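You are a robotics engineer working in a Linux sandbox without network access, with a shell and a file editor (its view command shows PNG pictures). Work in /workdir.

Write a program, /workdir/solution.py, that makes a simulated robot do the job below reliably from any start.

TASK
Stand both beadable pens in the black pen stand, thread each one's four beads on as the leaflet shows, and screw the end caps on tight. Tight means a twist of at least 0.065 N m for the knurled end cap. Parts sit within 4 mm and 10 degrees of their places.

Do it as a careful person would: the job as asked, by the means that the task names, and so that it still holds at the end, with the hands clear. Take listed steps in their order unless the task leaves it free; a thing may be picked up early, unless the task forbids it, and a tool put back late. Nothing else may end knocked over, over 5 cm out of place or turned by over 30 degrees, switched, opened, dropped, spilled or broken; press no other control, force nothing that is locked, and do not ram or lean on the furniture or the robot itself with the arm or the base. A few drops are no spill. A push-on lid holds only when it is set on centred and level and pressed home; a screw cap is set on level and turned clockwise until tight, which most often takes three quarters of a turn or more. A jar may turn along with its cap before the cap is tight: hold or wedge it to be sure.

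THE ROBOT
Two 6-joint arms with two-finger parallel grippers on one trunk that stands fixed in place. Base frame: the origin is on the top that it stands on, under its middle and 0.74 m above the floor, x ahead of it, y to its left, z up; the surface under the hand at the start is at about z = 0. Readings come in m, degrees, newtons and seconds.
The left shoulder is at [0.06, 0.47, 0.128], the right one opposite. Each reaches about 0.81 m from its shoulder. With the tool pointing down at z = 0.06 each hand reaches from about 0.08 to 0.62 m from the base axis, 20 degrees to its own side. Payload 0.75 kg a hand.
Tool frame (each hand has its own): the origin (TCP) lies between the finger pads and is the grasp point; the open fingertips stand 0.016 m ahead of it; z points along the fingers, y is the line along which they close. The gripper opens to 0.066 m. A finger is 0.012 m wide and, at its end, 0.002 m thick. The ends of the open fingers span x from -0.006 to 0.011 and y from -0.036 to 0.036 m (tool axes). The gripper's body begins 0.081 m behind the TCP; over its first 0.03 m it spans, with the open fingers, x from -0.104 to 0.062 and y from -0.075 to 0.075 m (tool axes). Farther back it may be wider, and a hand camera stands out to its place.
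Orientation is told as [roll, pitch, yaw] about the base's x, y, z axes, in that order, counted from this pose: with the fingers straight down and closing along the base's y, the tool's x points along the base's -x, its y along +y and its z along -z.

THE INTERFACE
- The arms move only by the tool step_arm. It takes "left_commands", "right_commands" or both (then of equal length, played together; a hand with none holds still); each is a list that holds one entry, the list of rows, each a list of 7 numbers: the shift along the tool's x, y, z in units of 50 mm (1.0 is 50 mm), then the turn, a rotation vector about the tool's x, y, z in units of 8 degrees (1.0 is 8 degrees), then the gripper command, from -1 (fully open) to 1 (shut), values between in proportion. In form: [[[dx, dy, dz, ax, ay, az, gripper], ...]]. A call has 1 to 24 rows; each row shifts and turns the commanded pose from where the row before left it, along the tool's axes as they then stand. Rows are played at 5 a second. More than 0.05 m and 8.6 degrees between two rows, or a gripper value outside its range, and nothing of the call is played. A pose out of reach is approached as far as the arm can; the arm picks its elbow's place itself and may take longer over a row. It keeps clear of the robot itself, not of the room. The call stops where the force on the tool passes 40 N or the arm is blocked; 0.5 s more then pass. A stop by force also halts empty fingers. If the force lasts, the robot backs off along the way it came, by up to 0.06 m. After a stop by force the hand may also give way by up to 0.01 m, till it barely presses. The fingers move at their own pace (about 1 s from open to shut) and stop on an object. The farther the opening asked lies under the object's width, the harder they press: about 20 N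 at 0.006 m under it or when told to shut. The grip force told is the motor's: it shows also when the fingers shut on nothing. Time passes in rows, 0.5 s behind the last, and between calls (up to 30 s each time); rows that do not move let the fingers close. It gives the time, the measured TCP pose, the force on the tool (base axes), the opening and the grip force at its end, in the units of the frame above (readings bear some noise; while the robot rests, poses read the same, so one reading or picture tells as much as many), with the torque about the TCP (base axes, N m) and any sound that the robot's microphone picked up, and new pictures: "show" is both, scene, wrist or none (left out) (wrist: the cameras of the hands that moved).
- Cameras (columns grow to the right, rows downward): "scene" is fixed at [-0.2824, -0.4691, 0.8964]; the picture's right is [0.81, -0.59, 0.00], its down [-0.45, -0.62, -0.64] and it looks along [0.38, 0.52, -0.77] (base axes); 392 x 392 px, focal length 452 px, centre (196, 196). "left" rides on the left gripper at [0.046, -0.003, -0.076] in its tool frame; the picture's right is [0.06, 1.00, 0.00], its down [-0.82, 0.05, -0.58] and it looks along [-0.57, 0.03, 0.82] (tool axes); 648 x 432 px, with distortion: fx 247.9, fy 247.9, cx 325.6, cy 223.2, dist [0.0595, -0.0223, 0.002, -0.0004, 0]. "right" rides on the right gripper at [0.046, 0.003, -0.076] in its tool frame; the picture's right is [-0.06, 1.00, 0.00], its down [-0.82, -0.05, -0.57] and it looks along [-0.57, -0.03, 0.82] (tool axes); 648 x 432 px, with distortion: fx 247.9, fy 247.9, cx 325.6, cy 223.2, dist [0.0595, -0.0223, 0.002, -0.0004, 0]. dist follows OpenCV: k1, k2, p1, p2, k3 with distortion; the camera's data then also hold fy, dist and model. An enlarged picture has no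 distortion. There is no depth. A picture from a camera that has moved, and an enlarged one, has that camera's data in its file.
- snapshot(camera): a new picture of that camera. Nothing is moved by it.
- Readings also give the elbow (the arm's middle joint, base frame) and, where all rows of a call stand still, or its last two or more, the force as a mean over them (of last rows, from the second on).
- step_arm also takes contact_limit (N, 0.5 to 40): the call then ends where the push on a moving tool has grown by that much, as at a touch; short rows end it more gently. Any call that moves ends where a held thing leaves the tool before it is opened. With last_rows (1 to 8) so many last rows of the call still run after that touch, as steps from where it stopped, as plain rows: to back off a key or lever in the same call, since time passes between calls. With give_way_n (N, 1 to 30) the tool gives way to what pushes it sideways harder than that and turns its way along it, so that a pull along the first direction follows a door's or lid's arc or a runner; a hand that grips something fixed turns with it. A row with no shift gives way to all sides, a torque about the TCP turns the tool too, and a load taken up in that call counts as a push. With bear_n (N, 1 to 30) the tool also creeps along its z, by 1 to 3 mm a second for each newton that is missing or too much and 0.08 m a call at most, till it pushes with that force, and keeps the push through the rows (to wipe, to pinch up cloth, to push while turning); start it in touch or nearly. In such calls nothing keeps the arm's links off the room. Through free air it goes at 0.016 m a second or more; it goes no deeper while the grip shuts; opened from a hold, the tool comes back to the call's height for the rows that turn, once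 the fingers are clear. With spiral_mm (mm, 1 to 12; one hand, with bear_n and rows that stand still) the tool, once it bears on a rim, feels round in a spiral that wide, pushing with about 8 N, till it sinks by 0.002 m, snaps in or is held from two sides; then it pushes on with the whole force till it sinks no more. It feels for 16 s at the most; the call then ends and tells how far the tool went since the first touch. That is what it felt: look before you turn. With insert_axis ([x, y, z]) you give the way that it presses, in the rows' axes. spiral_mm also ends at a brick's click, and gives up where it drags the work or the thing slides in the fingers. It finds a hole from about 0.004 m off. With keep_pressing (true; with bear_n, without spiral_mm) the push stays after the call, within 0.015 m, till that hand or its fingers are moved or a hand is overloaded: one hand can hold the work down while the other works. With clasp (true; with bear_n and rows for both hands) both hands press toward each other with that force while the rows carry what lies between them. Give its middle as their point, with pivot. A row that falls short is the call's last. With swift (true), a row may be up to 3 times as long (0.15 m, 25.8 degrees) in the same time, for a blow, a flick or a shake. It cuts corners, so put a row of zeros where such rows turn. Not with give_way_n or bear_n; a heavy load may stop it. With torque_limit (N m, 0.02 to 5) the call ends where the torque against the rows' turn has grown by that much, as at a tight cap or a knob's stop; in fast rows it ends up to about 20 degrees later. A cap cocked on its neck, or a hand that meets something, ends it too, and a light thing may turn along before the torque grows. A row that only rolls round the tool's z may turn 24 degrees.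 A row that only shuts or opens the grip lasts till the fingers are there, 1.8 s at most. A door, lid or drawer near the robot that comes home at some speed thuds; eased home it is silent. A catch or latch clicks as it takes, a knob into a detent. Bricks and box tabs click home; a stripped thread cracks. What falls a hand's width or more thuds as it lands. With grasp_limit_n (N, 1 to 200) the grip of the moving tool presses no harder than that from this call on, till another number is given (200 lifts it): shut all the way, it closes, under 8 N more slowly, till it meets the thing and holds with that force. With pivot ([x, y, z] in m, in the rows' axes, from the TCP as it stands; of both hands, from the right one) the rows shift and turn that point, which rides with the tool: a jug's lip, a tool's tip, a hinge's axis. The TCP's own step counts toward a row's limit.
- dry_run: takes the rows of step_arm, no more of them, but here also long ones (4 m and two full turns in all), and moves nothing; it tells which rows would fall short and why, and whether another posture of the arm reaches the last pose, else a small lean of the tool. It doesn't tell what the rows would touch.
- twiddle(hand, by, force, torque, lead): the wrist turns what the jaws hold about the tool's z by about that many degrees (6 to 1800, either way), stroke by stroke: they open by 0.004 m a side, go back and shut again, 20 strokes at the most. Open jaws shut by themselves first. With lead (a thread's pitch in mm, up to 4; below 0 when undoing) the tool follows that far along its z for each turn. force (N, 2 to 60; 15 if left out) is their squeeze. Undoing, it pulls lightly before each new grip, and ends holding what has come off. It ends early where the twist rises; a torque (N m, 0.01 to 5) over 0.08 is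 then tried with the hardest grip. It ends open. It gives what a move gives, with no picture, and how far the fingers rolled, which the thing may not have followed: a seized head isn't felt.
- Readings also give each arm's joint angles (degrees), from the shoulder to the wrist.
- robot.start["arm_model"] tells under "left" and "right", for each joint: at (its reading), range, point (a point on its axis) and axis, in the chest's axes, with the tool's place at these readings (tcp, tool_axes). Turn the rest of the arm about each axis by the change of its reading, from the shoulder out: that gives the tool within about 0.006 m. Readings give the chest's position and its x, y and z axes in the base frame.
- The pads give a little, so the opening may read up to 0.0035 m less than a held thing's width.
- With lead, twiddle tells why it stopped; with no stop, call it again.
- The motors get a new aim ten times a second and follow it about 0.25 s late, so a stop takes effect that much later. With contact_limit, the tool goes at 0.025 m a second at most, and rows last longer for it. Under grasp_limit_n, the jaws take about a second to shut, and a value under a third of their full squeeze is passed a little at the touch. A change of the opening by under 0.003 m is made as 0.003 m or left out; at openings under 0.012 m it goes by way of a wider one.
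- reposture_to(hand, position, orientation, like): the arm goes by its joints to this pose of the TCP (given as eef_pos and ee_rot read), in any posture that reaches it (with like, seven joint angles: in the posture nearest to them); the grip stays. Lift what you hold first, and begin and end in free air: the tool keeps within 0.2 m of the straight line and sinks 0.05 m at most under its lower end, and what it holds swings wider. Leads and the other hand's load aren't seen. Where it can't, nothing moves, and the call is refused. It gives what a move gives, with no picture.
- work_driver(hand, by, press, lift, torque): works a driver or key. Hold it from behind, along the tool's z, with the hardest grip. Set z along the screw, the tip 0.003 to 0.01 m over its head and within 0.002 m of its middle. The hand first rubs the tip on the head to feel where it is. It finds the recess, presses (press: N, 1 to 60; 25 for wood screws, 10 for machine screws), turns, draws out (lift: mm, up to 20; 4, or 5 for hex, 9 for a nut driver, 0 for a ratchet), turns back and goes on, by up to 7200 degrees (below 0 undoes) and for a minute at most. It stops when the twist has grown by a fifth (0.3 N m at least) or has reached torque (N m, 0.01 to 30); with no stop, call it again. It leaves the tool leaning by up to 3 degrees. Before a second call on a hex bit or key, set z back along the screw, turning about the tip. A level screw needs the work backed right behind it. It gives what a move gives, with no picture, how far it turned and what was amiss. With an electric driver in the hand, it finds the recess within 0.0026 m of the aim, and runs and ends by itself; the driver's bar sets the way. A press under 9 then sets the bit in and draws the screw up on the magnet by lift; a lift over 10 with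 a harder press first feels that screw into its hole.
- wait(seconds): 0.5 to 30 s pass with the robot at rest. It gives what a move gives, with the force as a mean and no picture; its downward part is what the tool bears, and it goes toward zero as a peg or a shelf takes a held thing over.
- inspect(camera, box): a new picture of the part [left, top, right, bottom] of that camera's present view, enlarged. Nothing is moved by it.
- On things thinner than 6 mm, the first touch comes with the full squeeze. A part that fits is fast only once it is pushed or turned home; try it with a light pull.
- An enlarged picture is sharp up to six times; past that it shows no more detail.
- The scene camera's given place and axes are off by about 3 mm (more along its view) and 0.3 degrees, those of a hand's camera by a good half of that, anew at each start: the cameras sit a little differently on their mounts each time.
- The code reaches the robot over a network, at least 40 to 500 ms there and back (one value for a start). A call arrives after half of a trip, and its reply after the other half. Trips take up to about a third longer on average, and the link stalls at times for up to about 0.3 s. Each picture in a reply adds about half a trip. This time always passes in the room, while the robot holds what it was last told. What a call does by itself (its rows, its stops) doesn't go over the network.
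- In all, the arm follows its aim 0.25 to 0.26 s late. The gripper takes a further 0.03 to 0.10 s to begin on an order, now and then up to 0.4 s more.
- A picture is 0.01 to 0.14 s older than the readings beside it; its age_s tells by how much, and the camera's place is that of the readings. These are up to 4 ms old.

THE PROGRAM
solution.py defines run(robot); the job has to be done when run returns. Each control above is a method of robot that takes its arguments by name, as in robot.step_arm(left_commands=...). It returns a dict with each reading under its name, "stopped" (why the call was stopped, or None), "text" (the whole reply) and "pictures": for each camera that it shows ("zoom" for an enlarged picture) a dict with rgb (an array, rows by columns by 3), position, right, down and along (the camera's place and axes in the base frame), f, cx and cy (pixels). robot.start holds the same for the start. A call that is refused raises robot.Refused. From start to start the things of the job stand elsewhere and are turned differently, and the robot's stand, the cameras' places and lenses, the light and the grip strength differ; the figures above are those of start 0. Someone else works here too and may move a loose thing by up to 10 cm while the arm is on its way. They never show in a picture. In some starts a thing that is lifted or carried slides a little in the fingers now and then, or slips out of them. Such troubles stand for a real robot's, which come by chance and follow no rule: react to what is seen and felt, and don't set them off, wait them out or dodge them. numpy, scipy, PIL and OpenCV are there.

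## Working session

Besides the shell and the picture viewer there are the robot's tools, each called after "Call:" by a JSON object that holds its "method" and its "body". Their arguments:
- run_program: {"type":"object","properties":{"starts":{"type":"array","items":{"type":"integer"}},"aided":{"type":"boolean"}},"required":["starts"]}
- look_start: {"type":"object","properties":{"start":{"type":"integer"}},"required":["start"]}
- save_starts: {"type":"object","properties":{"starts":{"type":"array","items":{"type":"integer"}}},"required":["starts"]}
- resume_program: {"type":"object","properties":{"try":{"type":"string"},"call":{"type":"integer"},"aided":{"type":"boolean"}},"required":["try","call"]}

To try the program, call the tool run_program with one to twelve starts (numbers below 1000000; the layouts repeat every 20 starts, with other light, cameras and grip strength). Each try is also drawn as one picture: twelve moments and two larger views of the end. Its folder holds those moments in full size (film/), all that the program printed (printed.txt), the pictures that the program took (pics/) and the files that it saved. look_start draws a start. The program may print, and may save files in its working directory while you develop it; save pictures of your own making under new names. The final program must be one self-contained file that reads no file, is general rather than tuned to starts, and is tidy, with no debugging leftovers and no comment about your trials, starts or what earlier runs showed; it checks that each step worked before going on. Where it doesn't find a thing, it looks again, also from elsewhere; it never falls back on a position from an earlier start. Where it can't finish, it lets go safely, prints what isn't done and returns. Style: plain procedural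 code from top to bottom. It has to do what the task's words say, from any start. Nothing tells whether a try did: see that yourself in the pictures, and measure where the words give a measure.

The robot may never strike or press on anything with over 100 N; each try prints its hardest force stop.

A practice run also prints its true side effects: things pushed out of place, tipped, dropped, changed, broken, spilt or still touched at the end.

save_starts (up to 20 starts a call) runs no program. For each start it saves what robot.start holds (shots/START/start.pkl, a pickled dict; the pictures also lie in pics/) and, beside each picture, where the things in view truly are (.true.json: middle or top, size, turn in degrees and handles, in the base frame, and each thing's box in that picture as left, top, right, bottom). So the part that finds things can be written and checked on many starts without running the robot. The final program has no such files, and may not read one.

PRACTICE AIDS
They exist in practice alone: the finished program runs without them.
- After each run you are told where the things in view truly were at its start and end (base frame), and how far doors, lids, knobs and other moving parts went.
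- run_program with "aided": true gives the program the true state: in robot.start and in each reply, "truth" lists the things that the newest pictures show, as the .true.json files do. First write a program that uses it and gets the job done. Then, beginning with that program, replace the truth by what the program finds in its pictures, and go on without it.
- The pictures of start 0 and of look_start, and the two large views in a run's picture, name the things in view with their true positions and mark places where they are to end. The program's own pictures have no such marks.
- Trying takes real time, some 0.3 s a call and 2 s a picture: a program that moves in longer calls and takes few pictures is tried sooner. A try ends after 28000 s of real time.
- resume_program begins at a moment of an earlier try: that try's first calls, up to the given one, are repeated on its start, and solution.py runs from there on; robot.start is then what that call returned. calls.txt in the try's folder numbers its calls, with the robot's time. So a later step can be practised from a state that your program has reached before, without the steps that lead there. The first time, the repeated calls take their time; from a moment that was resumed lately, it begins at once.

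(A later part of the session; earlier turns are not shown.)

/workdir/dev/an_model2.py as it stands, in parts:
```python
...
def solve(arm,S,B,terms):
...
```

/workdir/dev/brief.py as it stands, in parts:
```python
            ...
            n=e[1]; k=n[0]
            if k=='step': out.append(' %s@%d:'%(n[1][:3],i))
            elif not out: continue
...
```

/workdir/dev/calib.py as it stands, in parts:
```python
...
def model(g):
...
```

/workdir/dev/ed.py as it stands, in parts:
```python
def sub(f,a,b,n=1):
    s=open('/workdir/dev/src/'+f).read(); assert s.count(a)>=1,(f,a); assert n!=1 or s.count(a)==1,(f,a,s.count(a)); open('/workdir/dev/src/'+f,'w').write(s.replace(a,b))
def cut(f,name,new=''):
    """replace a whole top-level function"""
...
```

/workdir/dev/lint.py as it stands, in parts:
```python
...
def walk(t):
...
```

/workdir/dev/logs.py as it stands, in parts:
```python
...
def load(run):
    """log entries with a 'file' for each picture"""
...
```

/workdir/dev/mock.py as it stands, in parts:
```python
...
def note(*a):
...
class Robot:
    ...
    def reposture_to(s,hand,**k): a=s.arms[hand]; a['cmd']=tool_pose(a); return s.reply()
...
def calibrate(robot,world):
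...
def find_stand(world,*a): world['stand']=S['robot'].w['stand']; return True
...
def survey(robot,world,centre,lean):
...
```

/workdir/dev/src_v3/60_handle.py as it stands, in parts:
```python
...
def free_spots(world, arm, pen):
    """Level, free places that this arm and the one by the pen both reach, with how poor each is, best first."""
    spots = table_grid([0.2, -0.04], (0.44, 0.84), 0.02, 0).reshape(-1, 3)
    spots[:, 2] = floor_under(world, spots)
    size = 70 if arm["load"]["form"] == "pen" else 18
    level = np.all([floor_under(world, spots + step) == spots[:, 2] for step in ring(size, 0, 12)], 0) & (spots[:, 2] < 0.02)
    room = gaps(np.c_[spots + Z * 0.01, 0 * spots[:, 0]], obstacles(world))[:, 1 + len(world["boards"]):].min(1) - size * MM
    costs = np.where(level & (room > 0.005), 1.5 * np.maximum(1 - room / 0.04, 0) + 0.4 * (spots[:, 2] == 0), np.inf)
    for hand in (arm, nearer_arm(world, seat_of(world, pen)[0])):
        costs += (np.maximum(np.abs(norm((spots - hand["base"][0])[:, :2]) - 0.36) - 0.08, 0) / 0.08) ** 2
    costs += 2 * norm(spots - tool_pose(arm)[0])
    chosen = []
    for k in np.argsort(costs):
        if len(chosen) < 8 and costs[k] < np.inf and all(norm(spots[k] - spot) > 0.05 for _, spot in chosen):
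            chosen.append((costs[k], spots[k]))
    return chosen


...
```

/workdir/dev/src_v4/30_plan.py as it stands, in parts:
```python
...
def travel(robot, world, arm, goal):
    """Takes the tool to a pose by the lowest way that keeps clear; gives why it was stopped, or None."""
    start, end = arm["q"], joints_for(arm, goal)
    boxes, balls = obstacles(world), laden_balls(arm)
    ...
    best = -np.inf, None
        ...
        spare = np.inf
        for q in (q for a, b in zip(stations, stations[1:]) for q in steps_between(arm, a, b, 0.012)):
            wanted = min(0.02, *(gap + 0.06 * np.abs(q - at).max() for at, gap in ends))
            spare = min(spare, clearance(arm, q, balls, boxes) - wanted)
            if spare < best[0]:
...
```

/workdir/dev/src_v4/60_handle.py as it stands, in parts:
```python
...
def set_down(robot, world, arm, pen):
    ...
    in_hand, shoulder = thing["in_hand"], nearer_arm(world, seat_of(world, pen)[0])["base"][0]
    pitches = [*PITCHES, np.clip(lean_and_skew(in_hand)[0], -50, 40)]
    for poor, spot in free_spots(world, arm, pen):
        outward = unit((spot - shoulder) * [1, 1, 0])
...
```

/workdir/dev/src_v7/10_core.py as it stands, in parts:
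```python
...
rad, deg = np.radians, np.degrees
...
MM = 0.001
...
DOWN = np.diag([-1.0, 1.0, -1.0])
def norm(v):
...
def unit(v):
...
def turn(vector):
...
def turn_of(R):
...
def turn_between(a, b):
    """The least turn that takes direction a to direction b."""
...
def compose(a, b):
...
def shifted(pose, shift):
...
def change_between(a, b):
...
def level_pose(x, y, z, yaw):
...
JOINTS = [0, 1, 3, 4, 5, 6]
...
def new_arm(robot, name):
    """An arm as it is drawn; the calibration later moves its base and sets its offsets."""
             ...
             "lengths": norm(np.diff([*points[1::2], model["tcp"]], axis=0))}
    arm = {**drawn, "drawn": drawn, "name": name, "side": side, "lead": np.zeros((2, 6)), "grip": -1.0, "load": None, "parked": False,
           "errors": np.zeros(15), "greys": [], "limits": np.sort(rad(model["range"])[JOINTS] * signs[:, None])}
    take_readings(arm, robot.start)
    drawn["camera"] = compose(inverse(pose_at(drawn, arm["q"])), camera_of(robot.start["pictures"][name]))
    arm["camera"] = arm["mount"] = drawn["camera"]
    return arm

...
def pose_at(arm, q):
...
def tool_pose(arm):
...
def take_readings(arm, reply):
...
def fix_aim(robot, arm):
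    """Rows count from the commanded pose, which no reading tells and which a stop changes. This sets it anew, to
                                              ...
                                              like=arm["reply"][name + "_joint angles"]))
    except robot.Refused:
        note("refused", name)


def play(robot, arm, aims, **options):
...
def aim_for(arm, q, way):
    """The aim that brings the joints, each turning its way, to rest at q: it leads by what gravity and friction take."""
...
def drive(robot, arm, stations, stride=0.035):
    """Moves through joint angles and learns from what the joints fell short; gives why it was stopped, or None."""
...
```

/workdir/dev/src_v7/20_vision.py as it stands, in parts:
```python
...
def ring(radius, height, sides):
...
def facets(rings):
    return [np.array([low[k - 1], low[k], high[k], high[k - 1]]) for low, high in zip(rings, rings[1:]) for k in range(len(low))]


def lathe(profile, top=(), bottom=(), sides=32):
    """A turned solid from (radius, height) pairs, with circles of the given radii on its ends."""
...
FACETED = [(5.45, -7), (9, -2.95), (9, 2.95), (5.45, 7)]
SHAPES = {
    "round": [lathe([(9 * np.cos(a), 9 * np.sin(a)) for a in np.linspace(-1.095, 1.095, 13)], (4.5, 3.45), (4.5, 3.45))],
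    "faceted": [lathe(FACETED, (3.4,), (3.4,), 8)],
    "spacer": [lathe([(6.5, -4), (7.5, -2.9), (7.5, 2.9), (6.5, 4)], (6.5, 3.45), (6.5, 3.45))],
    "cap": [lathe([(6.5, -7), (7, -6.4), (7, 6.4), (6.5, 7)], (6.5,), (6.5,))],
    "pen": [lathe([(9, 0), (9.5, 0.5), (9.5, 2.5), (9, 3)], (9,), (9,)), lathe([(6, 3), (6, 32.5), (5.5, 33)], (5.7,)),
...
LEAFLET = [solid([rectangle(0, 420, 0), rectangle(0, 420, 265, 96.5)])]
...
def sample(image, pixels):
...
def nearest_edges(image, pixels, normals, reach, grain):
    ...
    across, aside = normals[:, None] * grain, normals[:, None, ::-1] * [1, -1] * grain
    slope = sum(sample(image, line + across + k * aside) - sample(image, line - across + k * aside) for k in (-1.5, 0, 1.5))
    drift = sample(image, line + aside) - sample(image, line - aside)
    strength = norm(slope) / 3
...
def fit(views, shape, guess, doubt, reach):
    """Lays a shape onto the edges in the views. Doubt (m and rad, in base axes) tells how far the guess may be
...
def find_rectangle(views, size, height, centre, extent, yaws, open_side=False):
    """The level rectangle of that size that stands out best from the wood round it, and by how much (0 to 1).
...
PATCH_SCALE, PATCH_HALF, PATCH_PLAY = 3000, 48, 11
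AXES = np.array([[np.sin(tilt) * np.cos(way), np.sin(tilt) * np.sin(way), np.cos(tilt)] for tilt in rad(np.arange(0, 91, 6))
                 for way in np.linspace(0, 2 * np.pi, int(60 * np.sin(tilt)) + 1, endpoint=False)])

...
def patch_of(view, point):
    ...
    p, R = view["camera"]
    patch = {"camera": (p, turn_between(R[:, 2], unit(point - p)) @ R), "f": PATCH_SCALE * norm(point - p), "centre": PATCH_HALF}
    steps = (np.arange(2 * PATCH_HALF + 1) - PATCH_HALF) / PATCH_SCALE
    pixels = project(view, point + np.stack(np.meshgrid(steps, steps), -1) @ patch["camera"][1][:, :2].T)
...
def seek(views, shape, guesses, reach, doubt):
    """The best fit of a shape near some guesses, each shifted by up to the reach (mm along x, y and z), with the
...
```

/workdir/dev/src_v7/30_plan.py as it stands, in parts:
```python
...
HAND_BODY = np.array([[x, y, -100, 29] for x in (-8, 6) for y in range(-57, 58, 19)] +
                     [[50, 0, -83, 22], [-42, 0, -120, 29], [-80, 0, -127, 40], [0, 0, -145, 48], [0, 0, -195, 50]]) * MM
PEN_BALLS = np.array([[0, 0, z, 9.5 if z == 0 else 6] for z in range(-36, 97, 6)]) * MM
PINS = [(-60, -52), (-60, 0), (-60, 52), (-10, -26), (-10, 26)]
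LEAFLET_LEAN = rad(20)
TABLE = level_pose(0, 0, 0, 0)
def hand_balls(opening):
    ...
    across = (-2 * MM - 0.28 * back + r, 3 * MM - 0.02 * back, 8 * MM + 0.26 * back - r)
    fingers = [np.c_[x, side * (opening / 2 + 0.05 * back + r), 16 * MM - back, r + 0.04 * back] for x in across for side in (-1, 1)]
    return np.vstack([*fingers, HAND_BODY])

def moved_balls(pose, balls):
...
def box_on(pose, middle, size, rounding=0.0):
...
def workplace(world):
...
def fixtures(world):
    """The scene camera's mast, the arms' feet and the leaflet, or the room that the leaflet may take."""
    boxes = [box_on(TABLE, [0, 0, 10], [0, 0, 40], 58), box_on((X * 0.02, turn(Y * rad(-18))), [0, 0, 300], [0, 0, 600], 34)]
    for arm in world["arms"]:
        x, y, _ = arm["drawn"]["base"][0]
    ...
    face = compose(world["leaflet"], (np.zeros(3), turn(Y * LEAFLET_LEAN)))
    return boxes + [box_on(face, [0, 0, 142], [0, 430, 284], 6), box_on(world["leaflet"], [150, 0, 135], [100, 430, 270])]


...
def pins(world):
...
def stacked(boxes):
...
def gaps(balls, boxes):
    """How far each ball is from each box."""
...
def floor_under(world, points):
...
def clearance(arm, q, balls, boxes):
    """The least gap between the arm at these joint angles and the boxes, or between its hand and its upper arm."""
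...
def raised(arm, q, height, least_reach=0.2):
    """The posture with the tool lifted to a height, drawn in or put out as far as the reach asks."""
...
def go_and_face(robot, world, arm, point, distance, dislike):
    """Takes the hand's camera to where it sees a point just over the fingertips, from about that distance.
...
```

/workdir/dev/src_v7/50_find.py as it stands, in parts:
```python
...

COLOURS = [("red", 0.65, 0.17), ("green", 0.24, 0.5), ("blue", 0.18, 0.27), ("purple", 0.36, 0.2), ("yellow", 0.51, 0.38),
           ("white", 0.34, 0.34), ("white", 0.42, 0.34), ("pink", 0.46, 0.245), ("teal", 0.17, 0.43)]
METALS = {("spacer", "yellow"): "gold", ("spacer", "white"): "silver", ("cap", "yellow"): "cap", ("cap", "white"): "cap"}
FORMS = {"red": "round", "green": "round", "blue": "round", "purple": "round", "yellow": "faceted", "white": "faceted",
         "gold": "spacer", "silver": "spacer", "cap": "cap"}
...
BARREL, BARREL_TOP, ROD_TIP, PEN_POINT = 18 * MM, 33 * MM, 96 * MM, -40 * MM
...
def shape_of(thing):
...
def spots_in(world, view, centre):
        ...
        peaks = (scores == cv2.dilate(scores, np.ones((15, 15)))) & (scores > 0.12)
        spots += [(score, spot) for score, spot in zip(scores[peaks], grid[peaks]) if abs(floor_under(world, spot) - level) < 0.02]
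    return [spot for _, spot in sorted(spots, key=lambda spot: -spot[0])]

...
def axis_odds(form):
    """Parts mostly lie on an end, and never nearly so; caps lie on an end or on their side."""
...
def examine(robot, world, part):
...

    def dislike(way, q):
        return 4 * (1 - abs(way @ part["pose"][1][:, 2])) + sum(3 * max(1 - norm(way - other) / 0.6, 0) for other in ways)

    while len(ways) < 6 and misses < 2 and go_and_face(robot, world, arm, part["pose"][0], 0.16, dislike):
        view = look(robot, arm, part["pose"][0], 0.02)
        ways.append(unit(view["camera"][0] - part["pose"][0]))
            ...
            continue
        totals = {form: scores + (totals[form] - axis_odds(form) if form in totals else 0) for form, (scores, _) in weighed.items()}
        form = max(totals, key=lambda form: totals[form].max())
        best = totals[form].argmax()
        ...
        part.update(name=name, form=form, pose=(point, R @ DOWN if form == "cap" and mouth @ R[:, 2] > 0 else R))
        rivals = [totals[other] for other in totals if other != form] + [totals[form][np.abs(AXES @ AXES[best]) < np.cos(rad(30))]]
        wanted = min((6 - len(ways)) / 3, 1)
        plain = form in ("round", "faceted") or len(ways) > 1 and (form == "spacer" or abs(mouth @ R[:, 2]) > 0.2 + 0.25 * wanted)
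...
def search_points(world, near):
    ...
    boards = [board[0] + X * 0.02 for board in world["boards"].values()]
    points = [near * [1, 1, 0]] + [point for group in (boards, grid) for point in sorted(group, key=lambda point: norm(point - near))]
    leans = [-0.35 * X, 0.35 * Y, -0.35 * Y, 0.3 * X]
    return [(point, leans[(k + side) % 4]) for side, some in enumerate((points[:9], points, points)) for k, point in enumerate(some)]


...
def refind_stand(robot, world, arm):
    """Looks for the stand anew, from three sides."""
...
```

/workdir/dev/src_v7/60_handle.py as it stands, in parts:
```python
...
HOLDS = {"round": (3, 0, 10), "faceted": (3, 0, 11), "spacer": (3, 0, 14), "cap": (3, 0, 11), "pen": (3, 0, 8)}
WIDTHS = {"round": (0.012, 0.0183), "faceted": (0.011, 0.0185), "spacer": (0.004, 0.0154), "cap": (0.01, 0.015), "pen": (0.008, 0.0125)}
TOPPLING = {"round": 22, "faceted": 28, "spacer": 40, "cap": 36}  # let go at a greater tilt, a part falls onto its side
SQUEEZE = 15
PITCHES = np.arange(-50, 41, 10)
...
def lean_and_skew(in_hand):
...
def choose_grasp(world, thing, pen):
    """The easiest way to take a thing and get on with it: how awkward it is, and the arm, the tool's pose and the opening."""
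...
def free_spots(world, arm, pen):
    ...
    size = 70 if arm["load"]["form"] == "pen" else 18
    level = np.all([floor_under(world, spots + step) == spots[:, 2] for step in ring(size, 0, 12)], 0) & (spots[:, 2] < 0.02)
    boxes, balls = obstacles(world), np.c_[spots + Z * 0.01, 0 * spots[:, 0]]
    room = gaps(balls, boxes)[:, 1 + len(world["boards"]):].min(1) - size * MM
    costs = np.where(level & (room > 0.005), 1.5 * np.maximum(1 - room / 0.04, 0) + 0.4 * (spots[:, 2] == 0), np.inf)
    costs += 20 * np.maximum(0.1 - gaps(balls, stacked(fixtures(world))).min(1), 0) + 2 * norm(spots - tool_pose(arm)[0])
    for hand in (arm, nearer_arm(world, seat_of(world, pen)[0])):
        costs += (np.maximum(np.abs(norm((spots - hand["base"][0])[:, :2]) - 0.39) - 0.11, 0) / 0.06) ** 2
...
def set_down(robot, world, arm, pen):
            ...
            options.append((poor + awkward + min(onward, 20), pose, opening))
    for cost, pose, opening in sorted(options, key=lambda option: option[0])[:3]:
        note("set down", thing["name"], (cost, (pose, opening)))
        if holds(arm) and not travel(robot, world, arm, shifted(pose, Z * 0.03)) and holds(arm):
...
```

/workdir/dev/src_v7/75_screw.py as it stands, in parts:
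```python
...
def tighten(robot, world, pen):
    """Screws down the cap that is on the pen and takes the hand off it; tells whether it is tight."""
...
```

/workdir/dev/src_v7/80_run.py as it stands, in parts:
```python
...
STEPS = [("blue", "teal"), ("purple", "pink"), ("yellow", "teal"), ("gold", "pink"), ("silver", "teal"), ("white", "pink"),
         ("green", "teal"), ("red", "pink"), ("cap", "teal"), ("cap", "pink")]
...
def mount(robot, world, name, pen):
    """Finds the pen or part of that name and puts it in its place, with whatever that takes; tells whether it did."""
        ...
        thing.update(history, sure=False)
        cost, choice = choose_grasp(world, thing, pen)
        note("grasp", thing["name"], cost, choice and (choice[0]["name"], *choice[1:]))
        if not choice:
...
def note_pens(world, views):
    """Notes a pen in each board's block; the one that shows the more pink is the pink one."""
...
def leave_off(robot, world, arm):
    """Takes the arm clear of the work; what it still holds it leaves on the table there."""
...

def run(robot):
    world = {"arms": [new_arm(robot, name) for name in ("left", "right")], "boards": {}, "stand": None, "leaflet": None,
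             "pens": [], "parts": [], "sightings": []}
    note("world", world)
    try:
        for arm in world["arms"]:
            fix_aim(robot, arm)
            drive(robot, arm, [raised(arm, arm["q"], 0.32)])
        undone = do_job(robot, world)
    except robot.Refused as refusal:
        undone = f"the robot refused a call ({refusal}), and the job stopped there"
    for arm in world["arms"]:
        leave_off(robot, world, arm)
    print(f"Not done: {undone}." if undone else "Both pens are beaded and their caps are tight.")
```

```bash
cd /workdir/dev; cat > /tmp/tidy.py <<'E'
new = {
('10_core.py',92): '''    arm = {**drawn, "drawn": drawn, "name": name, "side": side, "lead": np.zeros((2, 6)), "grip": -1.0, "load": None,
           "parked": False, "errors": np.zeros(15), "greys": [],
           "limits": np.sort(rad(model["range"])[JOINTS] * signs[:, None])}''',
('10_core.py',93): None,
('10_core.py',186): '''    """The aim that brings the joints, each turning its way, to rest at q. It leads by gravity's and friction's toll."""''',
('20_vision.py',18): '''    return [np.array([low[k - 1], low[k], high[k], high[k - 1]])
            for low, high in zip(rings, rings[1:]) for k in range(len(low))]''',
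('20_vision.py',43): '''    "round": [lathe([(9 * np.cos(a), 9 * np.sin(a)) for a in np.linspace(-1.095, 1.095, 13)],
                    (4.5, 3.45), (4.5, 3.45))],''',
('20_vision.py',50): '''KNURLS = np.stack([ring(7, -5.5, 14), ring(7, 5.5, 14), ring(1, 0, 14)], 1)
KNURLED = [{**SHAPES["cap"][0], "borders": np.vstack([SHAPES["cap"][0]["borders"], KNURLS])}]''',
('20_vision.py',51): None,
('20_vision.py',180): '''    slope = sum(sample(image, line + across + k * aside) - sample(image, line - across + k * aside)
                for k in (-1.5, 0, 1.5))''',
('20_vision.py',222): '''            drawing = rows.T @ (weights * misses) - prior @ change_between(guess, pose)
            step = np.linalg.solve(information + prior, drawing)''',
('20_vision.py',268): '''AXES = np.array([[np.sin(tilt) * np.cos(way), np.sin(tilt) * np.sin(way), np.cos(tilt)]
                 for tilt in rad(np.arange(0, 91, 6))''',
('20_vision.py',273): '''    """The way of the edges at each pixel, as a complex number of twice their normal's angle; short where weak."""''',
('20_vision.py',282): '''    patch = {"camera": (p, turn_between(R[:, 2], unit(point - p)) @ R), "f": PATCH_SCALE * norm(point - p),
             "centre": PATCH_HALF}''',
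('20_vision.py',289): '''    patch["ways"] = np.stack([cv2.GaussianBlur(np.float32(part), (0, 0), 0.6) for part in (ways.real, ways.imag)])''',
('20_vision.py',324): '''    slants = np.round(deg(np.arccos(np.clip(axes @ R[:, 2], -1, 1))) / 4) * 4
    ways = np.arctan2(axes @ R[:, 1], axes @ R[:, 0])''',
('30_plan.py',6): '''                     [[50, 0, -83, 22], [-42, 0, -120, 29], [-80, 0, -127, 40], [0, 0, -145, 48],
                      [0, 0, -195, 50]]) * MM
PART_BALLS = np.array([[0, 0, 0, 9]]) * MM''',
('30_plan.py',17): '''    fingers = [np.c_[x, side * (opening / 2 + 0.05 * back + r), 16 * MM - back, r + 0.04 * back]
               for x in across for side in (-1, 1)]''',
('30_plan.py',29): '''    return np.vstack([balls, moved_balls(load["in_hand"], PEN_BALLS if load["form"] == "pen" else PART_BALLS)])''',
('30_plan.py',50): '''    boxes = [box_on(TABLE, [0, 0, 10], [0, 0, 40], 58),
             box_on((X * 0.02, turn(Y * rad(-18))), [0, 0, 300], [0, 0, 600], 34)]''',
('30_plan.py',58): '''    return boxes + [box_on(face, [0, 0, 142], [0, 430, 284], 6),
                    box_on(world["leaflet"], [150, 0, 135], [100, 430, 270])]''',
('30_plan.py',106): '''    from_itself = (norm(hand[:, :3] - upper_arm[:, None]) - hand[:, 3]).min() - 0.09
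    return min(gaps(np.vstack([hand, limbs]), boxes).min(), from_itself)''',
('30_plan.py',186): '''            wanted = min(0.02, *(gap + 0.06 * np.abs(q - at).max() for at, gap in ends))
            if clearance(arm, q, balls, boxes) + slack < wanted:''',
('40_calibrate.py',8): '''ARM_DOUBT = np.r_[rad([0.8, 0.5, 0.8, 2.5, 2.5, 3]), np.array([7, 3, 3]) * MM, rad([0.5, 0.5, 0.001]),
                  rad([0.25, 0.25, 0.001])]''',
('40_calibrate.py',81): '''    centre, yaws = workplace(world) + X * 0.25, rad(np.arange(-30, 31, 2))
    guess, score = find_rectangle(views, (0.06, 0.42), 0, centre, (0.36, 0.3), yaws, open_side=True)''',
('40_calibrate.py',83): '''        guess = shifted(guess, guess[1] @ X * -0.03)
        world["leaflet"] = fit(views, LEAFLET, guess, [0.01, 0.02, MM, 0.003, 0.003, 0.05], 12 * MM)[0]''',
('40_calibrate.py',90): '''
    def dislike(way, q):
        return -norm((taken - q) * [2, 1.5, 1.5, 1.5, 1.5, 0.5]).min()

    if go_and_face(robot, world, arm, board[0], distance, dislike):''',
('50_find.py',5): '''COLOURS = [("red", 0.65, 0.17), ("green", 0.24, 0.5), ("blue", 0.18, 0.27), ("purple", 0.36, 0.2),
           ("yellow", 0.51, 0.38), ("white", 0.34, 0.34), ("white", 0.42, 0.34), ("pink", 0.46, 0.245),
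           ("teal", 0.17, 0.43)]''',
('50_find.py',6): None,
('50_find.py',7): '''METALS = {("spacer", "yellow"): "gold", ("spacer", "white"): "silver", ("cap", "yellow"): "cap",
          ("cap", "white"): "cap"}''',
('50_find.py',58): '''        body = SHAPES[part["form"]][0]
        if part["form"] == "faceted":
            body = lathe([(0.96 * r, h) for r, h in FACETED], (5.2,))''',
('50_find.py',112): '''        spots += [(score, spot) for score, spot in zip(scores[peaks], grid[peaks])
                  if abs(floor_under(world, spot) - level) < 0.02]''',
('50_find.py',172): '''        repeating = sum(3 * max(1 - norm(way - other) / 0.6, 0) for other in ways)
        return 4 * (1 - abs(way @ part["pose"][1][:, 2])) + repeating''',
('50_find.py',182): '''        totals = {form: scores + (totals[form] - axis_odds(form) if form in totals else 0)
                  for form, (scores, _) in weighed.items()}''',
('50_find.py',193): '''        rivals = [totals[other] for other in totals if other != form]
        rivals.append(totals[form][np.abs(AXES @ AXES[best]) < np.cos(rad(30))])''',
('50_find.py',195): '''        end_shows = abs(mouth @ R[:, 2]) > 0.2 + 0.25 * wanted
        plain = form in ("round", "faceted") or len(ways) > 1 and (form == "spacer" or end_shows)''',
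('50_find.py',209): '''    """Places to survey, and from which side: round a point, the boards, the whole table, then from other sides."""''',
('50_find.py',213): '''    points = [near * [1, 1, 0]]
    for group in (boards, grid):
        points += sorted(group, key=lambda point: norm(point - near))''',
('50_find.py',215): '''    return [(point, leans[(k + side) % 4])
            for side, some in enumerate((points[:9], points, points)) for k, point in enumerate(some)]''',
('50_find.py',240): '''    doubt = [2 * MM] * 3 + [rad(3.5 if held and not is_cap else 1)] * 3
    found, share, _ = fit([view], shape_of(part), guess, doubt, 0.8 * MM)''',
('50_find.py',255): '''    doubt = [1.5 * MM] * 3 + [rad(1.5 + lean / 6)] * 3
    found = seek(views, shape_of(pen), guesses, (7, 7, 2) if pen["sunk"] else (5, 5, 5), doubt)''',
('50_find.py',346): '''            rolled = [compose(pose, level_pose(0, 0, 0, roll)) for roll in rad(np.arange(0, 90, 10))]
            fits = [fit(views, shape_of(pen), other, [MM] * 3 + [0.05] * 3, 1.2 * MM)[:2] for other in rolled]
            pose, share = max(fits, key=lambda option: option[1])''',
('50_find.py',347): None,
('60_handle.py',7): '''WIDTHS = {"round": (0.012, 0.0183), "faceted": (0.011, 0.0185), "spacer": (0.004, 0.0154), "cap": (0.01, 0.015),
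          "pen": (0.008, 0.0125)}''',
('60_handle.py',54): '''        widths = opening, 0.022, WIDTHS[thing["form"]][1]
        balls = np.unique(np.vstack([hand_balls(width) for width in widths]), axis=0)''',
('60_handle.py',57): '''            from_pins = gaps(moved_balls(at, balls), stacked(pins(world))).min()
            cost = extra + higher / 4 + 4 * max(1 - from_pins / 0.005, 0) ** 2''',
('60_handle.py',65): '''    """The easiest way to take a thing and get on with it: how awkward it is, and the arm, its pose and the opening."""''',
('60_handle.py',199): '''    """Level, free places that this arm and the one by the pen both reach, with how poor each is, best first."""''',
('60_handle.py',203): '''    level = np.all([floor_under(world, spots + step) == spots[:, 2] for step in ring(size, 0, 12)], 0)
    level &= spots[:, 2] < 0.02''',
('60_handle.py',207): '''    costs += 20 * np.maximum(0.1 - gaps(balls, stacked(fixtures(world))).min(1), 0)
    costs += 2 * norm(spots - tool_pose(arm)[0])''',
('60_handle.py',213): '''            tried = sum(norm(spots[k] - other) < 0.04 for other in arm["load"]["places"])
            chosen.append((costs[k] + 2 * tried, spots[k]))''',
('60_handle.py',221): '''    pitches = [*PITCHES, np.clip(lean_and_skew(in_hand)[0], -50, 40)]
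    for R in (tool_turn(yaw, pitch) for yaw in YAWS for pitch in pitches):''',
('70_mount.py',45): '''        reach = norm((poses[-1][0] - arm["base"][0])[:2])
        cost = (lean / 45) ** 2 + 0.2 * (q[5] ** 2 + q[3] ** 2) + 5 * reach ** 2 - 0.6''',
('70_mount.py',75): '''    square = [seat[1] @ turn(Z * quarter * np.pi / 2) @ pen["in_hand"][1].T for quarter in range(4)]
    R = min(square, key=lambda other: norm(turn_of(other @ R.T)))''',
('70_mount.py',114): '''    heights = [ROD_TIP + depth * MM for depth in (3.5, -3.5, -11)]
    heights = [height for height in heights if height > last - half + 2 * MM] + [last - half]''',
('80_run.py',6): '''STEPS = [("pink", "pink"), ("teal", "teal"), ("blue", "teal"), ("purple", "pink"), ("yellow", "teal"), ("gold", "pink"),
         ("silver", "teal"), ("white", "pink"), ("green", "teal"), ("red", "pink"), ("cap", "teal"), ("cap", "pink")]''',
('80_run.py',7): None,
}
import glob, os
for f in sorted(glob.glob('/workdir/dev/src_v7/*.py')):
    b=os.path.basename(f); out=[]
    for i,l in enumerate(open(f).read().split('\n'),1):
        if (b,i) in new:
            if new[b,i] is None: print('drop',b,i,l[:110])
            else: out.append(new[b,i])
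        else: out.append(l)
    open('/workdir/dev/src/'+b,'w').write('\n'.join(out))
E
python3 /tmp/tidy.py; awk 'length($0)>120 {print FILENAME":"FNR": "length($0)" "$0}' src/*.py; cat mock.py | head -40
```

```text
drop 10_core.py 93            "errors": np.zeros(15), "greys": [], "limits": np.sort(rad(model["range"])[JOINTS] * signs[:, None]
drop 20_vision.py 51                                                      np.stack([ring(7, -5.5, 14), ring(7, 5.5, 14), ring(1, 0,
drop 50_find.py 6            ("white", 0.34, 0.34), ("white", 0.42, 0.34), ("pink", 0.46, 0.245), ("teal", 0.17, 0.43)]
drop 50_find.py 347                                for roll in rad(np.arange(0, 90, 10))), key=lambda option: option[1])
drop 80_run.py 7          ("green", "teal"), ("red", "pink"), ("cap", "teal"), ("cap", "pink")]
"""Kinematic mock with oracle vision: mock.py first last [v]"""
import lib, time, copy
from lib import *
import show
START=filled(load('020_start1')[0][2])
NOTES=[]; VERBOSE=len(sys.argv)>3
def note(*a):
    if a[0]=='world': S['world']=a[1]; return
    NOTES.append(a)
    if VERBOSE and a[0] not in('trim','lower','way'): print('  ',show.fmt(a))
S={}
def layout(rng):
    bx,by=rng.choice([.1,.15,.2,.25,.3]),rng.choice([.085,.135,.185])
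    boards={'left':level_pose(bx,by,0,0),'right':level_pose(bx,by-.38,0,0)}
    yaw=rad(rng.uniform(-22,22))
    stand=level_pose(np.clip(bx+rng.uniform(-.01,.05),.12,.30),by-.19+rng.uniform(-.015,.015),0,yaw)
    leaf=level_pose(bx+rng.uniform(.2,.24),by-.19+rng.uniform(-.12,.12),0,rad(rng.uniform(-10,10)))
    w=dict(busy=[],boards=boards,stand=stand,leaflet=leaf,arms=S['arms'],parts=[],pens=[dict(name=n,form='pen',stack=[],sunk=True,pose=compose(boards[s],(np.array([.058,0,.05]),np.eye(3)))) for n,s in(('pink','left'),('teal','right'))])
    for side,names in(('left','red blue yellow gold cap'),('right','green purple white silver cap')):
        for n in names.split():
            while True:
                p=boards[side][0]+[rng.uniform(-.12,.13),rng.uniform(-.11,.11),0]; p[2]=floor_under(w,p)
                f=FORMS[n]; t=0 if rng.random()<.55 else {'round':rng.uniform(35,90),'faceted':rng.choice([49,90]),'spacer':rng.choice([30,90]),'cap':rng.choice([90,90,180])}[f]
                R=turn(Z*rng.uniform(0,7))@turn(Y*rad(t)); part=dict(name=n,form=f)
                lev=all(floor_under(w,p+o)==p[2] for o in ring(8,0,8)); p[2]+=lowest(part,R)
                g=gaps(np.r_[p,.009][None],obstacles(w))[0,3:].min()
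                if lev and p[2]<.03 and g>.001: break
            w['parts'].append(dict(part,pose=(p,R)))
    return w
class Robot:
    class Refused(Exception): pass
    def __init__(s,rng):
        s.start=START; s.rng=rng; s.arms={n:new_arm(s,n) for n in('left','right')}; S['arms']=list(s.arms.values()); s.clock=0; s.calls=0; s.worst=(1,None)
        for a in s.arms.values(): a['cmd']=tool_pose(a); a['held']=None
        s.w=layout(rng)
    def reply(s,text=''):
        r={'stopped':None,'text':text,'clock':s.clock}; s.calls+=1
        for n,a in s.arms.items():
            p,R=tool_pose(a); r.update({n+'_eef_pos':list(p),n+'_ee_rot':list(Rotation.from_matrix(R@DOWN).as_euler('xyz',degrees=True)),n+'_grip_width':a['width'],n+'_force':[0,0,0],n+'_joint angles':[0]*7,n+'_moment':[0,0,0.04+s.rng.normal()*.022+(max(0,(a['cap']['spun']-1070)*.0018) if a.get('cap') else 0)]})
            if a['held']: a['held']['pose']=compose((p,R),a['in'])
```

```bash
cd /workdir/dev; cat > /tmp/e.py <<'E'
from ed import *
sub('80_run.py','''STEPS = [("pink", "pink"), ("teal", "teal"), ("blue", "teal"), ("purple", "pink"), ("yellow", "teal"), ("gold", "pink"),
         ("silver", "teal"), ("white", "pink"), ("green", "teal"), ("red", "pink"), ("cap", "teal"), ("cap", "pink")]
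''','''STEPS = [("pink", "pink"), ("teal", "teal"), ("blue", "teal"), ("purple", "pink"), ("yellow", "teal"), ("gold", "pink"),
         ("silver", "teal"), ("white", "pink"), ("green", "teal"), ("red", "pink"),
         ("cap", "teal"), ("twist", "teal"), ("cap", "pink"), ("twist", "pink")]
''')
cut('80_run.py','do_job','''
def do_job(robot, world, undone):
    """Goes through the steps and strikes off each that is done; gives why it could not go on, or None."""
    for arm in world["arms"]:
        fix_aim(robot, arm)
        drive(robot, arm, [raised(arm, arm["q"], 0.32)])
    views = calibrate(robot, world)
    if not views:
        return "The boards or the leaflet were not found."
    note_pens(world, views)
    if not (find_stand(world, views, workplace(world), (0.2, 0.2)) or refind_stand(robot, world, world["arms"][1])):
        return "The pen stand was not found."
    for board in list(world["boards"].values())[::-1]:
        survey(robot, world, board[0], -0.35 * X)
    pens = {pen["name"]: pen for pen in world["pens"]}
    for name, colour in STEPS:
        note("step", name, colour)
        if tighten(robot, world, pens[colour]) if name == "twist" else mount(robot, world, name, pens[colour]):
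            undone.remove((name, colour))
        elif name != "twist":
            return "A part could not be found, taken or put in its place."
    return None


def wording(name, colour):
    if name == colour:
        return f"standing the {colour} pen in the stand"
    if name == "twist":
        return f"tightening the cap of the {colour} pen"
    return f"putting the {name if name == 'cap' else name + ' bead'} on the {colour} pen"
''')
cut('80_run.py','run','''
def run(robot):
    world = {"arms": [new_arm(robot, name) for name in ("left", "right")], "boards": {}, "stand": None, "leaflet": None,
             "pens": [], "parts": [], "sightings": []}
    undone = list(STEPS)
    note("world", world)
    try:
        reason = do_job(robot, world, undone)
    except robot.Refused as refusal:
        reason = f"The robot refused a call: {refusal}"
    for arm in world["arms"]:
        leave_off(robot, world, arm)
    if reason:
        print(reason)
    for step in undone:
        print("Not done:", wording(*step))
    if not undone:
        print("Both pens are beaded and their caps are tight.")
''')
sub('10_core.py','''    except robot.Refused:
        note("refused", name)
''','''    except robot.Refused:
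        note("refused", name)
        arm["aim"] = arm["q"]
''')
E
PYTHONPATH=. python3 /tmp/e.py; sed -n '/^def fix_aim/,/^def play/p' src/10_core.py; sh build.sh; sed -n 40,200p mock.py | cut -c1-200 | tail -60
```

```text
def fix_aim(robot, arm):
    """Rows count from the commanded pose, which no reading tells and which a stop changes. This sets it anew, to
    what keeps the arm where it is."""
    name, arm["aim"] = arm["name"], aim_for(arm, arm["q"], 0)
    p, R = pose_at(arm["drawn"], arm["aim"])
    angles = Rotation.from_matrix(R @ DOWN).as_euler("xyz", degrees=True)
    try:
        take_readings(arm, robot.reposture_to(hand=name, position=p.tolist(), orientation=angles.tolist(),
                                              like=arm["reply"][name + "_joint angles"]))
    except robot.Refused:
        note("refused", name)
        arm["aim"] = arm["q"]


def play(robot, arm, aims, **options):
unused [] lines 1992
            c=clearance(a,a['q'],hand_balls(a['width']),obstacles(dict(s.w,parts=[t for t in near if t['form']!='pen'],pens=[t for t in near if t['form']=='pen'])))
            if c<s.worst[0]: s.worst=c,show.fmt(NOTES[-1]) if NOTES else ''
        want=(1-r[6])/2*.066; s.clock+=.6
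        if want>.003: a['cap']=None
        if want<.003 and not a['held']:
            for pen in s.w['pens']:
                if pen['stack'] and pen['stack'][-1]['form']=='cap' and norm(pen['stack'][-1]['pose'][0]-spread(tool_pose(a),Z*.013))<.006:
                    a['cap']=pen['stack'][-1]; a['cap'].setdefault('spun',0); a['width']=.013; return s.reply()
            tool=tool_pose(a); t=min(s.w['parts']+s.w['pens'],key=lambda t:norm(middle_of(t,t['pose'])-spread(tool,Z*.01)))
            if norm(middle_of(t,t['pose'])-spread(tool,Z*.01))<.011:
                p,R=compose(inverse(tool),t['pose'])
                if t['form']!='round' and abs(R[1,2])<.5: R=turn_between(R[:,2],unit(R[:,2]*[1,0,1]))@R
                a['held']=t; a['in']=p-Y*middle_of(t,(p,R))[1],R
        if want>.003: s.release(a)
        a['width']={'pen':.011,'round':.0165,'faceted':.0165,'spacer':.0135,'cap':.013}[a['held']['form']] if a['held'] else want
        return s.reply()
def near_truth(things,pose,name,within=.008):
    return next((t for t in things if t['name']==name and norm(t['pose'][0]-pose[0])<within),None)
def calibrate(robot,world):
    world.update(boards=robot.w['boards'],leaflet=robot.w['leaflet'])
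    for arm in world['arms']: park(robot,world,arm)
    return [0]
def find_stand(world,*a): world['stand']=S['robot'].w['stand']; return True
sight_stand=find_stand
def colour_within(view,p): return 'pink' if p[0,1]>0 else 'teal'
in_sight=project=lambda *a: True
def look(robot,arm,*a): return {'arm':arm,'camera':compose(tool_pose(arm),arm['camera'])}
def past_load(v): return v
def follow_board(w,v,p,e=0): return p*[1,1,0]
def fit(views,shape,guess,*a): return guess,1,None
def survey(robot,world,centre,lean):
    arm=employ(robot,world,nearer_arm(world,centre))
    if not go_and_face(robot,world,arm,centre,0.32,lambda way,q:4*norm(way-unit(Z+lean))): print('  no survey view',centre); return
    for t in robot.w['parts']:
        if np.abs(t['pose'][0]-centre).max()<.16 and all(norm(p['pose'][0]-t['pose'][0])>.013 for p in world['parts']): world['parts'].append(dict(name=t['name'],form=t['form'],pose=t['pose'],sure=Fal
def examine(robot,world,part):
    arm=employ(robot,world,nearer_arm(world,part['pose'][0])); t=near_truth(robot.w['parts'],part['pose'],part['name'])
    if not go_and_face(robot,world,arm,part['pose'][0],0.16,lambda way,q:4*(1-abs(way@part['pose'][1][:,2]))): print('  no examine view',part['pose'][0]); t=None
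    if t:
        part.update(pose=t['pose'],sure=True); note('examined',part['name'],part['pose'],0)
        f=abs(unit(look(robot,arm)['camera'][0]-t['pose'][0])@t['pose'][1][:,2])
        if f<.25 and t['form'] in('cap','spacer'): print('  poor facing %.2f'%f,t['name'],t['pose'][0])
    else: forget(world,part)
def sight_part(view,part,pose,*a):
    w=S['robot'].w; t=near_truth(w['parts']+w['pens'][0]['stack']+w['pens'][1]['stack'],pose,part['name'])
    return t and (t['pose'][0],t['pose'][1] if t['pose'][1][:,2]@pose[1][:,2]>0 else t['pose'][1]@DOWN)
def sight_pen(views,pen,pose,*a):
    t=near_truth(S['robot'].w['pens'],pose,pen['name'],.012); return (t['pose'],1) if t and views else (pose,0)
def locate_pen(robot,world,pen,near):
    t=[t for t in robot.w['pens'] if t['name']==pen['name']][0]; pen.update(pose=t['pose'],sunk=t['sunk'],sure=True,seated=norm(t['pose'][0]-seat_of(world,pen)[0])<.01); return pen
def examine_pen(robot,world,arm,pen,point):
    pen['pose']=min(holes(world),key=lambda h:norm(h[0]-point)); n=len(pen_views(robot,world,arm,spread(pen['pose'],Z*.035),.1,3))
    if n<3: print('  only',n,'pen views')
    return locate_pen(robot,world,pen,point)
for n in 'follow_board note calibrate find_stand look past_load fit survey examine sight_part sight_pen locate_pen examine_pen sight_stand colour_within in_sight project'.split(): setattr(lib,n,global
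if __name__=='__main__':
  for seed in range(int(sys.argv[1]),int(sys.argv[2])):
    NOTES.clear(); t0=time.process_time(); S['robot']=r=Robot(np.random.default_rng(seed))
    print('seed',seed,r.w['boards']['left'][0],end=' '); run(r)
    print('   t %.0f calls %d cpu %.0f'%(r.clock,r.calls,time.process_time()-t0),'picks',sum(n[0]=='grasp' for n in NOTES),'staged',getattr(r,'staged',[]),'spun',[round(p['stack'][-1].get('spun',0)) f
```

```bash
cd /workdir/dev; cat > /tmp/e.py <<'E'
from ed import *
cut('10_core.py','fix_aim','''
def fix_aim(robot, arm):
    """Rows count from the commanded pose, which no reading tells and which a stop changes. This sets it anew, to
    what keeps the arm where it is."""
    name, aim = arm["name"], aim_for(arm, arm["q"], 0)
    p, R = pose_at(arm["drawn"], aim)
    angles = Rotation.from_matrix(R @ DOWN).as_euler("xyz", degrees=True)
    try:
        reply = robot.reposture_to(hand=name, position=p.tolist(), orientation=angles.tolist(),
                                   like=arm["reply"][name + "_joint angles"])
    except robot.Refused:
        note("refused", name)
        return
    take_readings(arm, reply)
    arm["aim"] = aim
''')
sub('10_core.py','''            fix_aim(robot, arm)
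            return reply''','''            arm["aim"] = arm["q"]
            fix_aim(robot, arm)
            return reply''')
sub('10_core.py','''    arm["camera"] = arm["mount"] = drawn["camera"]
    return arm''','''    arm.update(camera=drawn["camera"], mount=drawn["camera"], aim=arm["q"])
    return arm''')
E
PYTHONPATH=. python3 /tmp/e.py; sh build.sh; sed -i "s/k=='step': out.append(' %s@%d:'%(n\[1\]\[:3\],i))/k=='step': out.append(' %s@%d:'%(n[1][:3],i) if n[1]!='twist' else '|')/" brief.py; (timeout 500 python3 mock.py 0 3 2>&1 | cut -c1-250 | head -20)
cat > final.py <<'E'
"""Builds ../solution.py from src without the logging calls."""
import glob, re, ast
src = ''.join(open(f).read() for f in sorted(glob.glob('/workdir/dev/src/*.py')))
out = ''.join(l for l in src.splitlines(True) if not re.match(r'\s*note\(', l))
assert not re.search(r'\bnote\(', out)
tree = ast.parse(out)
for fn in ast.walk(tree):
    if isinstance(fn, ast.FunctionDef):
        names = [n for n in ast.walk(fn) if isinstance(n, ast.Name)]
        loads = {n.id for n in names if isinstance(n.ctx, ast.Load)}
        for n in {n.id for n in names if isinstance(n.ctx, ast.Store)} - loads - {'_'}: print('unused local', n, 'in', fn.name)
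        for a in fn.args.args:
            if a.arg not in loads and fn.name != 'dislike': print('unused arg', a.arg, 'in', fn.name)
open('/workdir/solution.py', 'w').write(out)
E
python3 final.py; python3 lint.py ../solution.py; sh build.sh
```

```text
unused [] lines 1995
seed 0 [0.3  0.14 0.  ]   LIMIT right [ 78.42  70.17  30.39 -62.34  87.82  92.72]
  LIMIT right [ 79.05  71.89  29.12 -64.58  88.89  92.72]
  LIMIT right [ 79.13  71.89  28.42 -64.67  89.37  92.72]
  LIMIT right [ 79.4   71.89  27.3  -64.99  89.94  92.72]
  LIMIT right [ 79.82  74.43  25.36 -68.4   90.61  92.48]
  LIMIT right [ 79.84  74.56  25.27 -68.4   90.79  92.48]
  LIMIT right [ 81.    75.39  22.1  -67.66  91.96  91.82]
  LIMIT right [ 82.32  76.53  18.46 -66.34  93.87  90.48]
  LIMIT right [ 83.54  78.64  12.4  -66.34  96.31  87.84]
  LIMIT right [ 83.54  72.26  21.29 -66.12  95.22  88.72]
Both pens are beaded and their caps are tight.
   t 1583 calls 1412 cpu 66 picks 27 staged ['blue', 'blue', 'green', 'red'] spun [1143, 1142] worst -17.3 closed red True w32.0 (6.1 -5.2 21.6) lean-4 skew-
seed 1 [0.2  0.14 0.  ] A part could not be found, taken or put in its place.
Not done: standing the pink pen in the stand
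Not done: standing the teal pen in the stand
Not done: putting the blue bead on the teal pen
Not done: putting the purple bead on the pink pen
Not done: putting the yellow bead on the teal pen
Not done: putting the gold bead on the pink pen
Not done: putting the silver bead on the teal pen
unused local row in seek
unused local cost in set_down
unused local cost in mount
unused [] lines 1940
unused [] lines 1995
```

```bash
cd /workdir/dev; cat lib.py | head; mv src src_new; cp -r src_v7 src; (timeout 250 python3 mock.py 0 2 2>&1 | cut -c1-200 | grep -v LIMIT | head -8); rm -r src; mv src_new src; diff -r src_v7 src | grep -c '^[<>]'
```

```text
import glob, types, sys
from logs import *
src = ''.join(open(f).read() for f in sorted(glob.glob('/workdir/dev/src/*.py')))
open('/workdir/tmp/built.py', 'w').write(src)
exec(compile(src, '/workdir/tmp/built.py', 'exec'), globals())
def arms_of(L):
    robot = types.SimpleNamespace(start=L[0][2])
    return {n: new_arm(robot, n) for n in ('left', 'right')}
def views_of(L, arms=None):
    """(index, last note, arm, picture entry) for each inspect, with the arms' readings kept up to date"""
Both pens are beaded and their caps are tight.
   t 1583 calls 1412 cpu 63 picks 27 staged ['blue', 'blue', 'green', 'red'] spun [1143, 1142] worst -17.3 closed red True w32.0 (6.1 -5.2 21.6) lean-4 skew-
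seed 1 [0.2  0.14 0.  ] Not done: the job stopped at the step 'pink' for the pink pen.
   t 409 calls 351 cpu 17 picks 12 staged ['pink', 'pink', 'pink', 'pink', 'pink', 'pink', 'pink', 'pink'] spun [] worst -16.8    trim (-0.4 -1.5 -9.5) F0.0
222
```

```bash
cd /workdir/dev; cat > /tmp/e.py <<'E'
from ed import *
sub('60_handle.py','''    for cost, pose, opening in sorted(options, key=lambda option: option[0])[:3]:
        note("set down", thing["name"], (cost, (pose, opening)))''','''    for _, pose, opening in sorted(options, key=lambda option: option[0])[:3]:
        note("set down", thing["name"], (_, (pose, opening)))''')
sub('80_run.py','''        cost, choice = choose_grasp(world, thing, pen)
        note("grasp", thing["name"], cost, choice''','''        _, choice = choose_grasp(world, thing, pen)
        note("grasp", thing["name"], _, choice''')
E
PYTHONPATH=. python3 /tmp/e.py; python3 final.py; sh build.sh
```

```text
unused local row in seek
unused [] lines 1995
```

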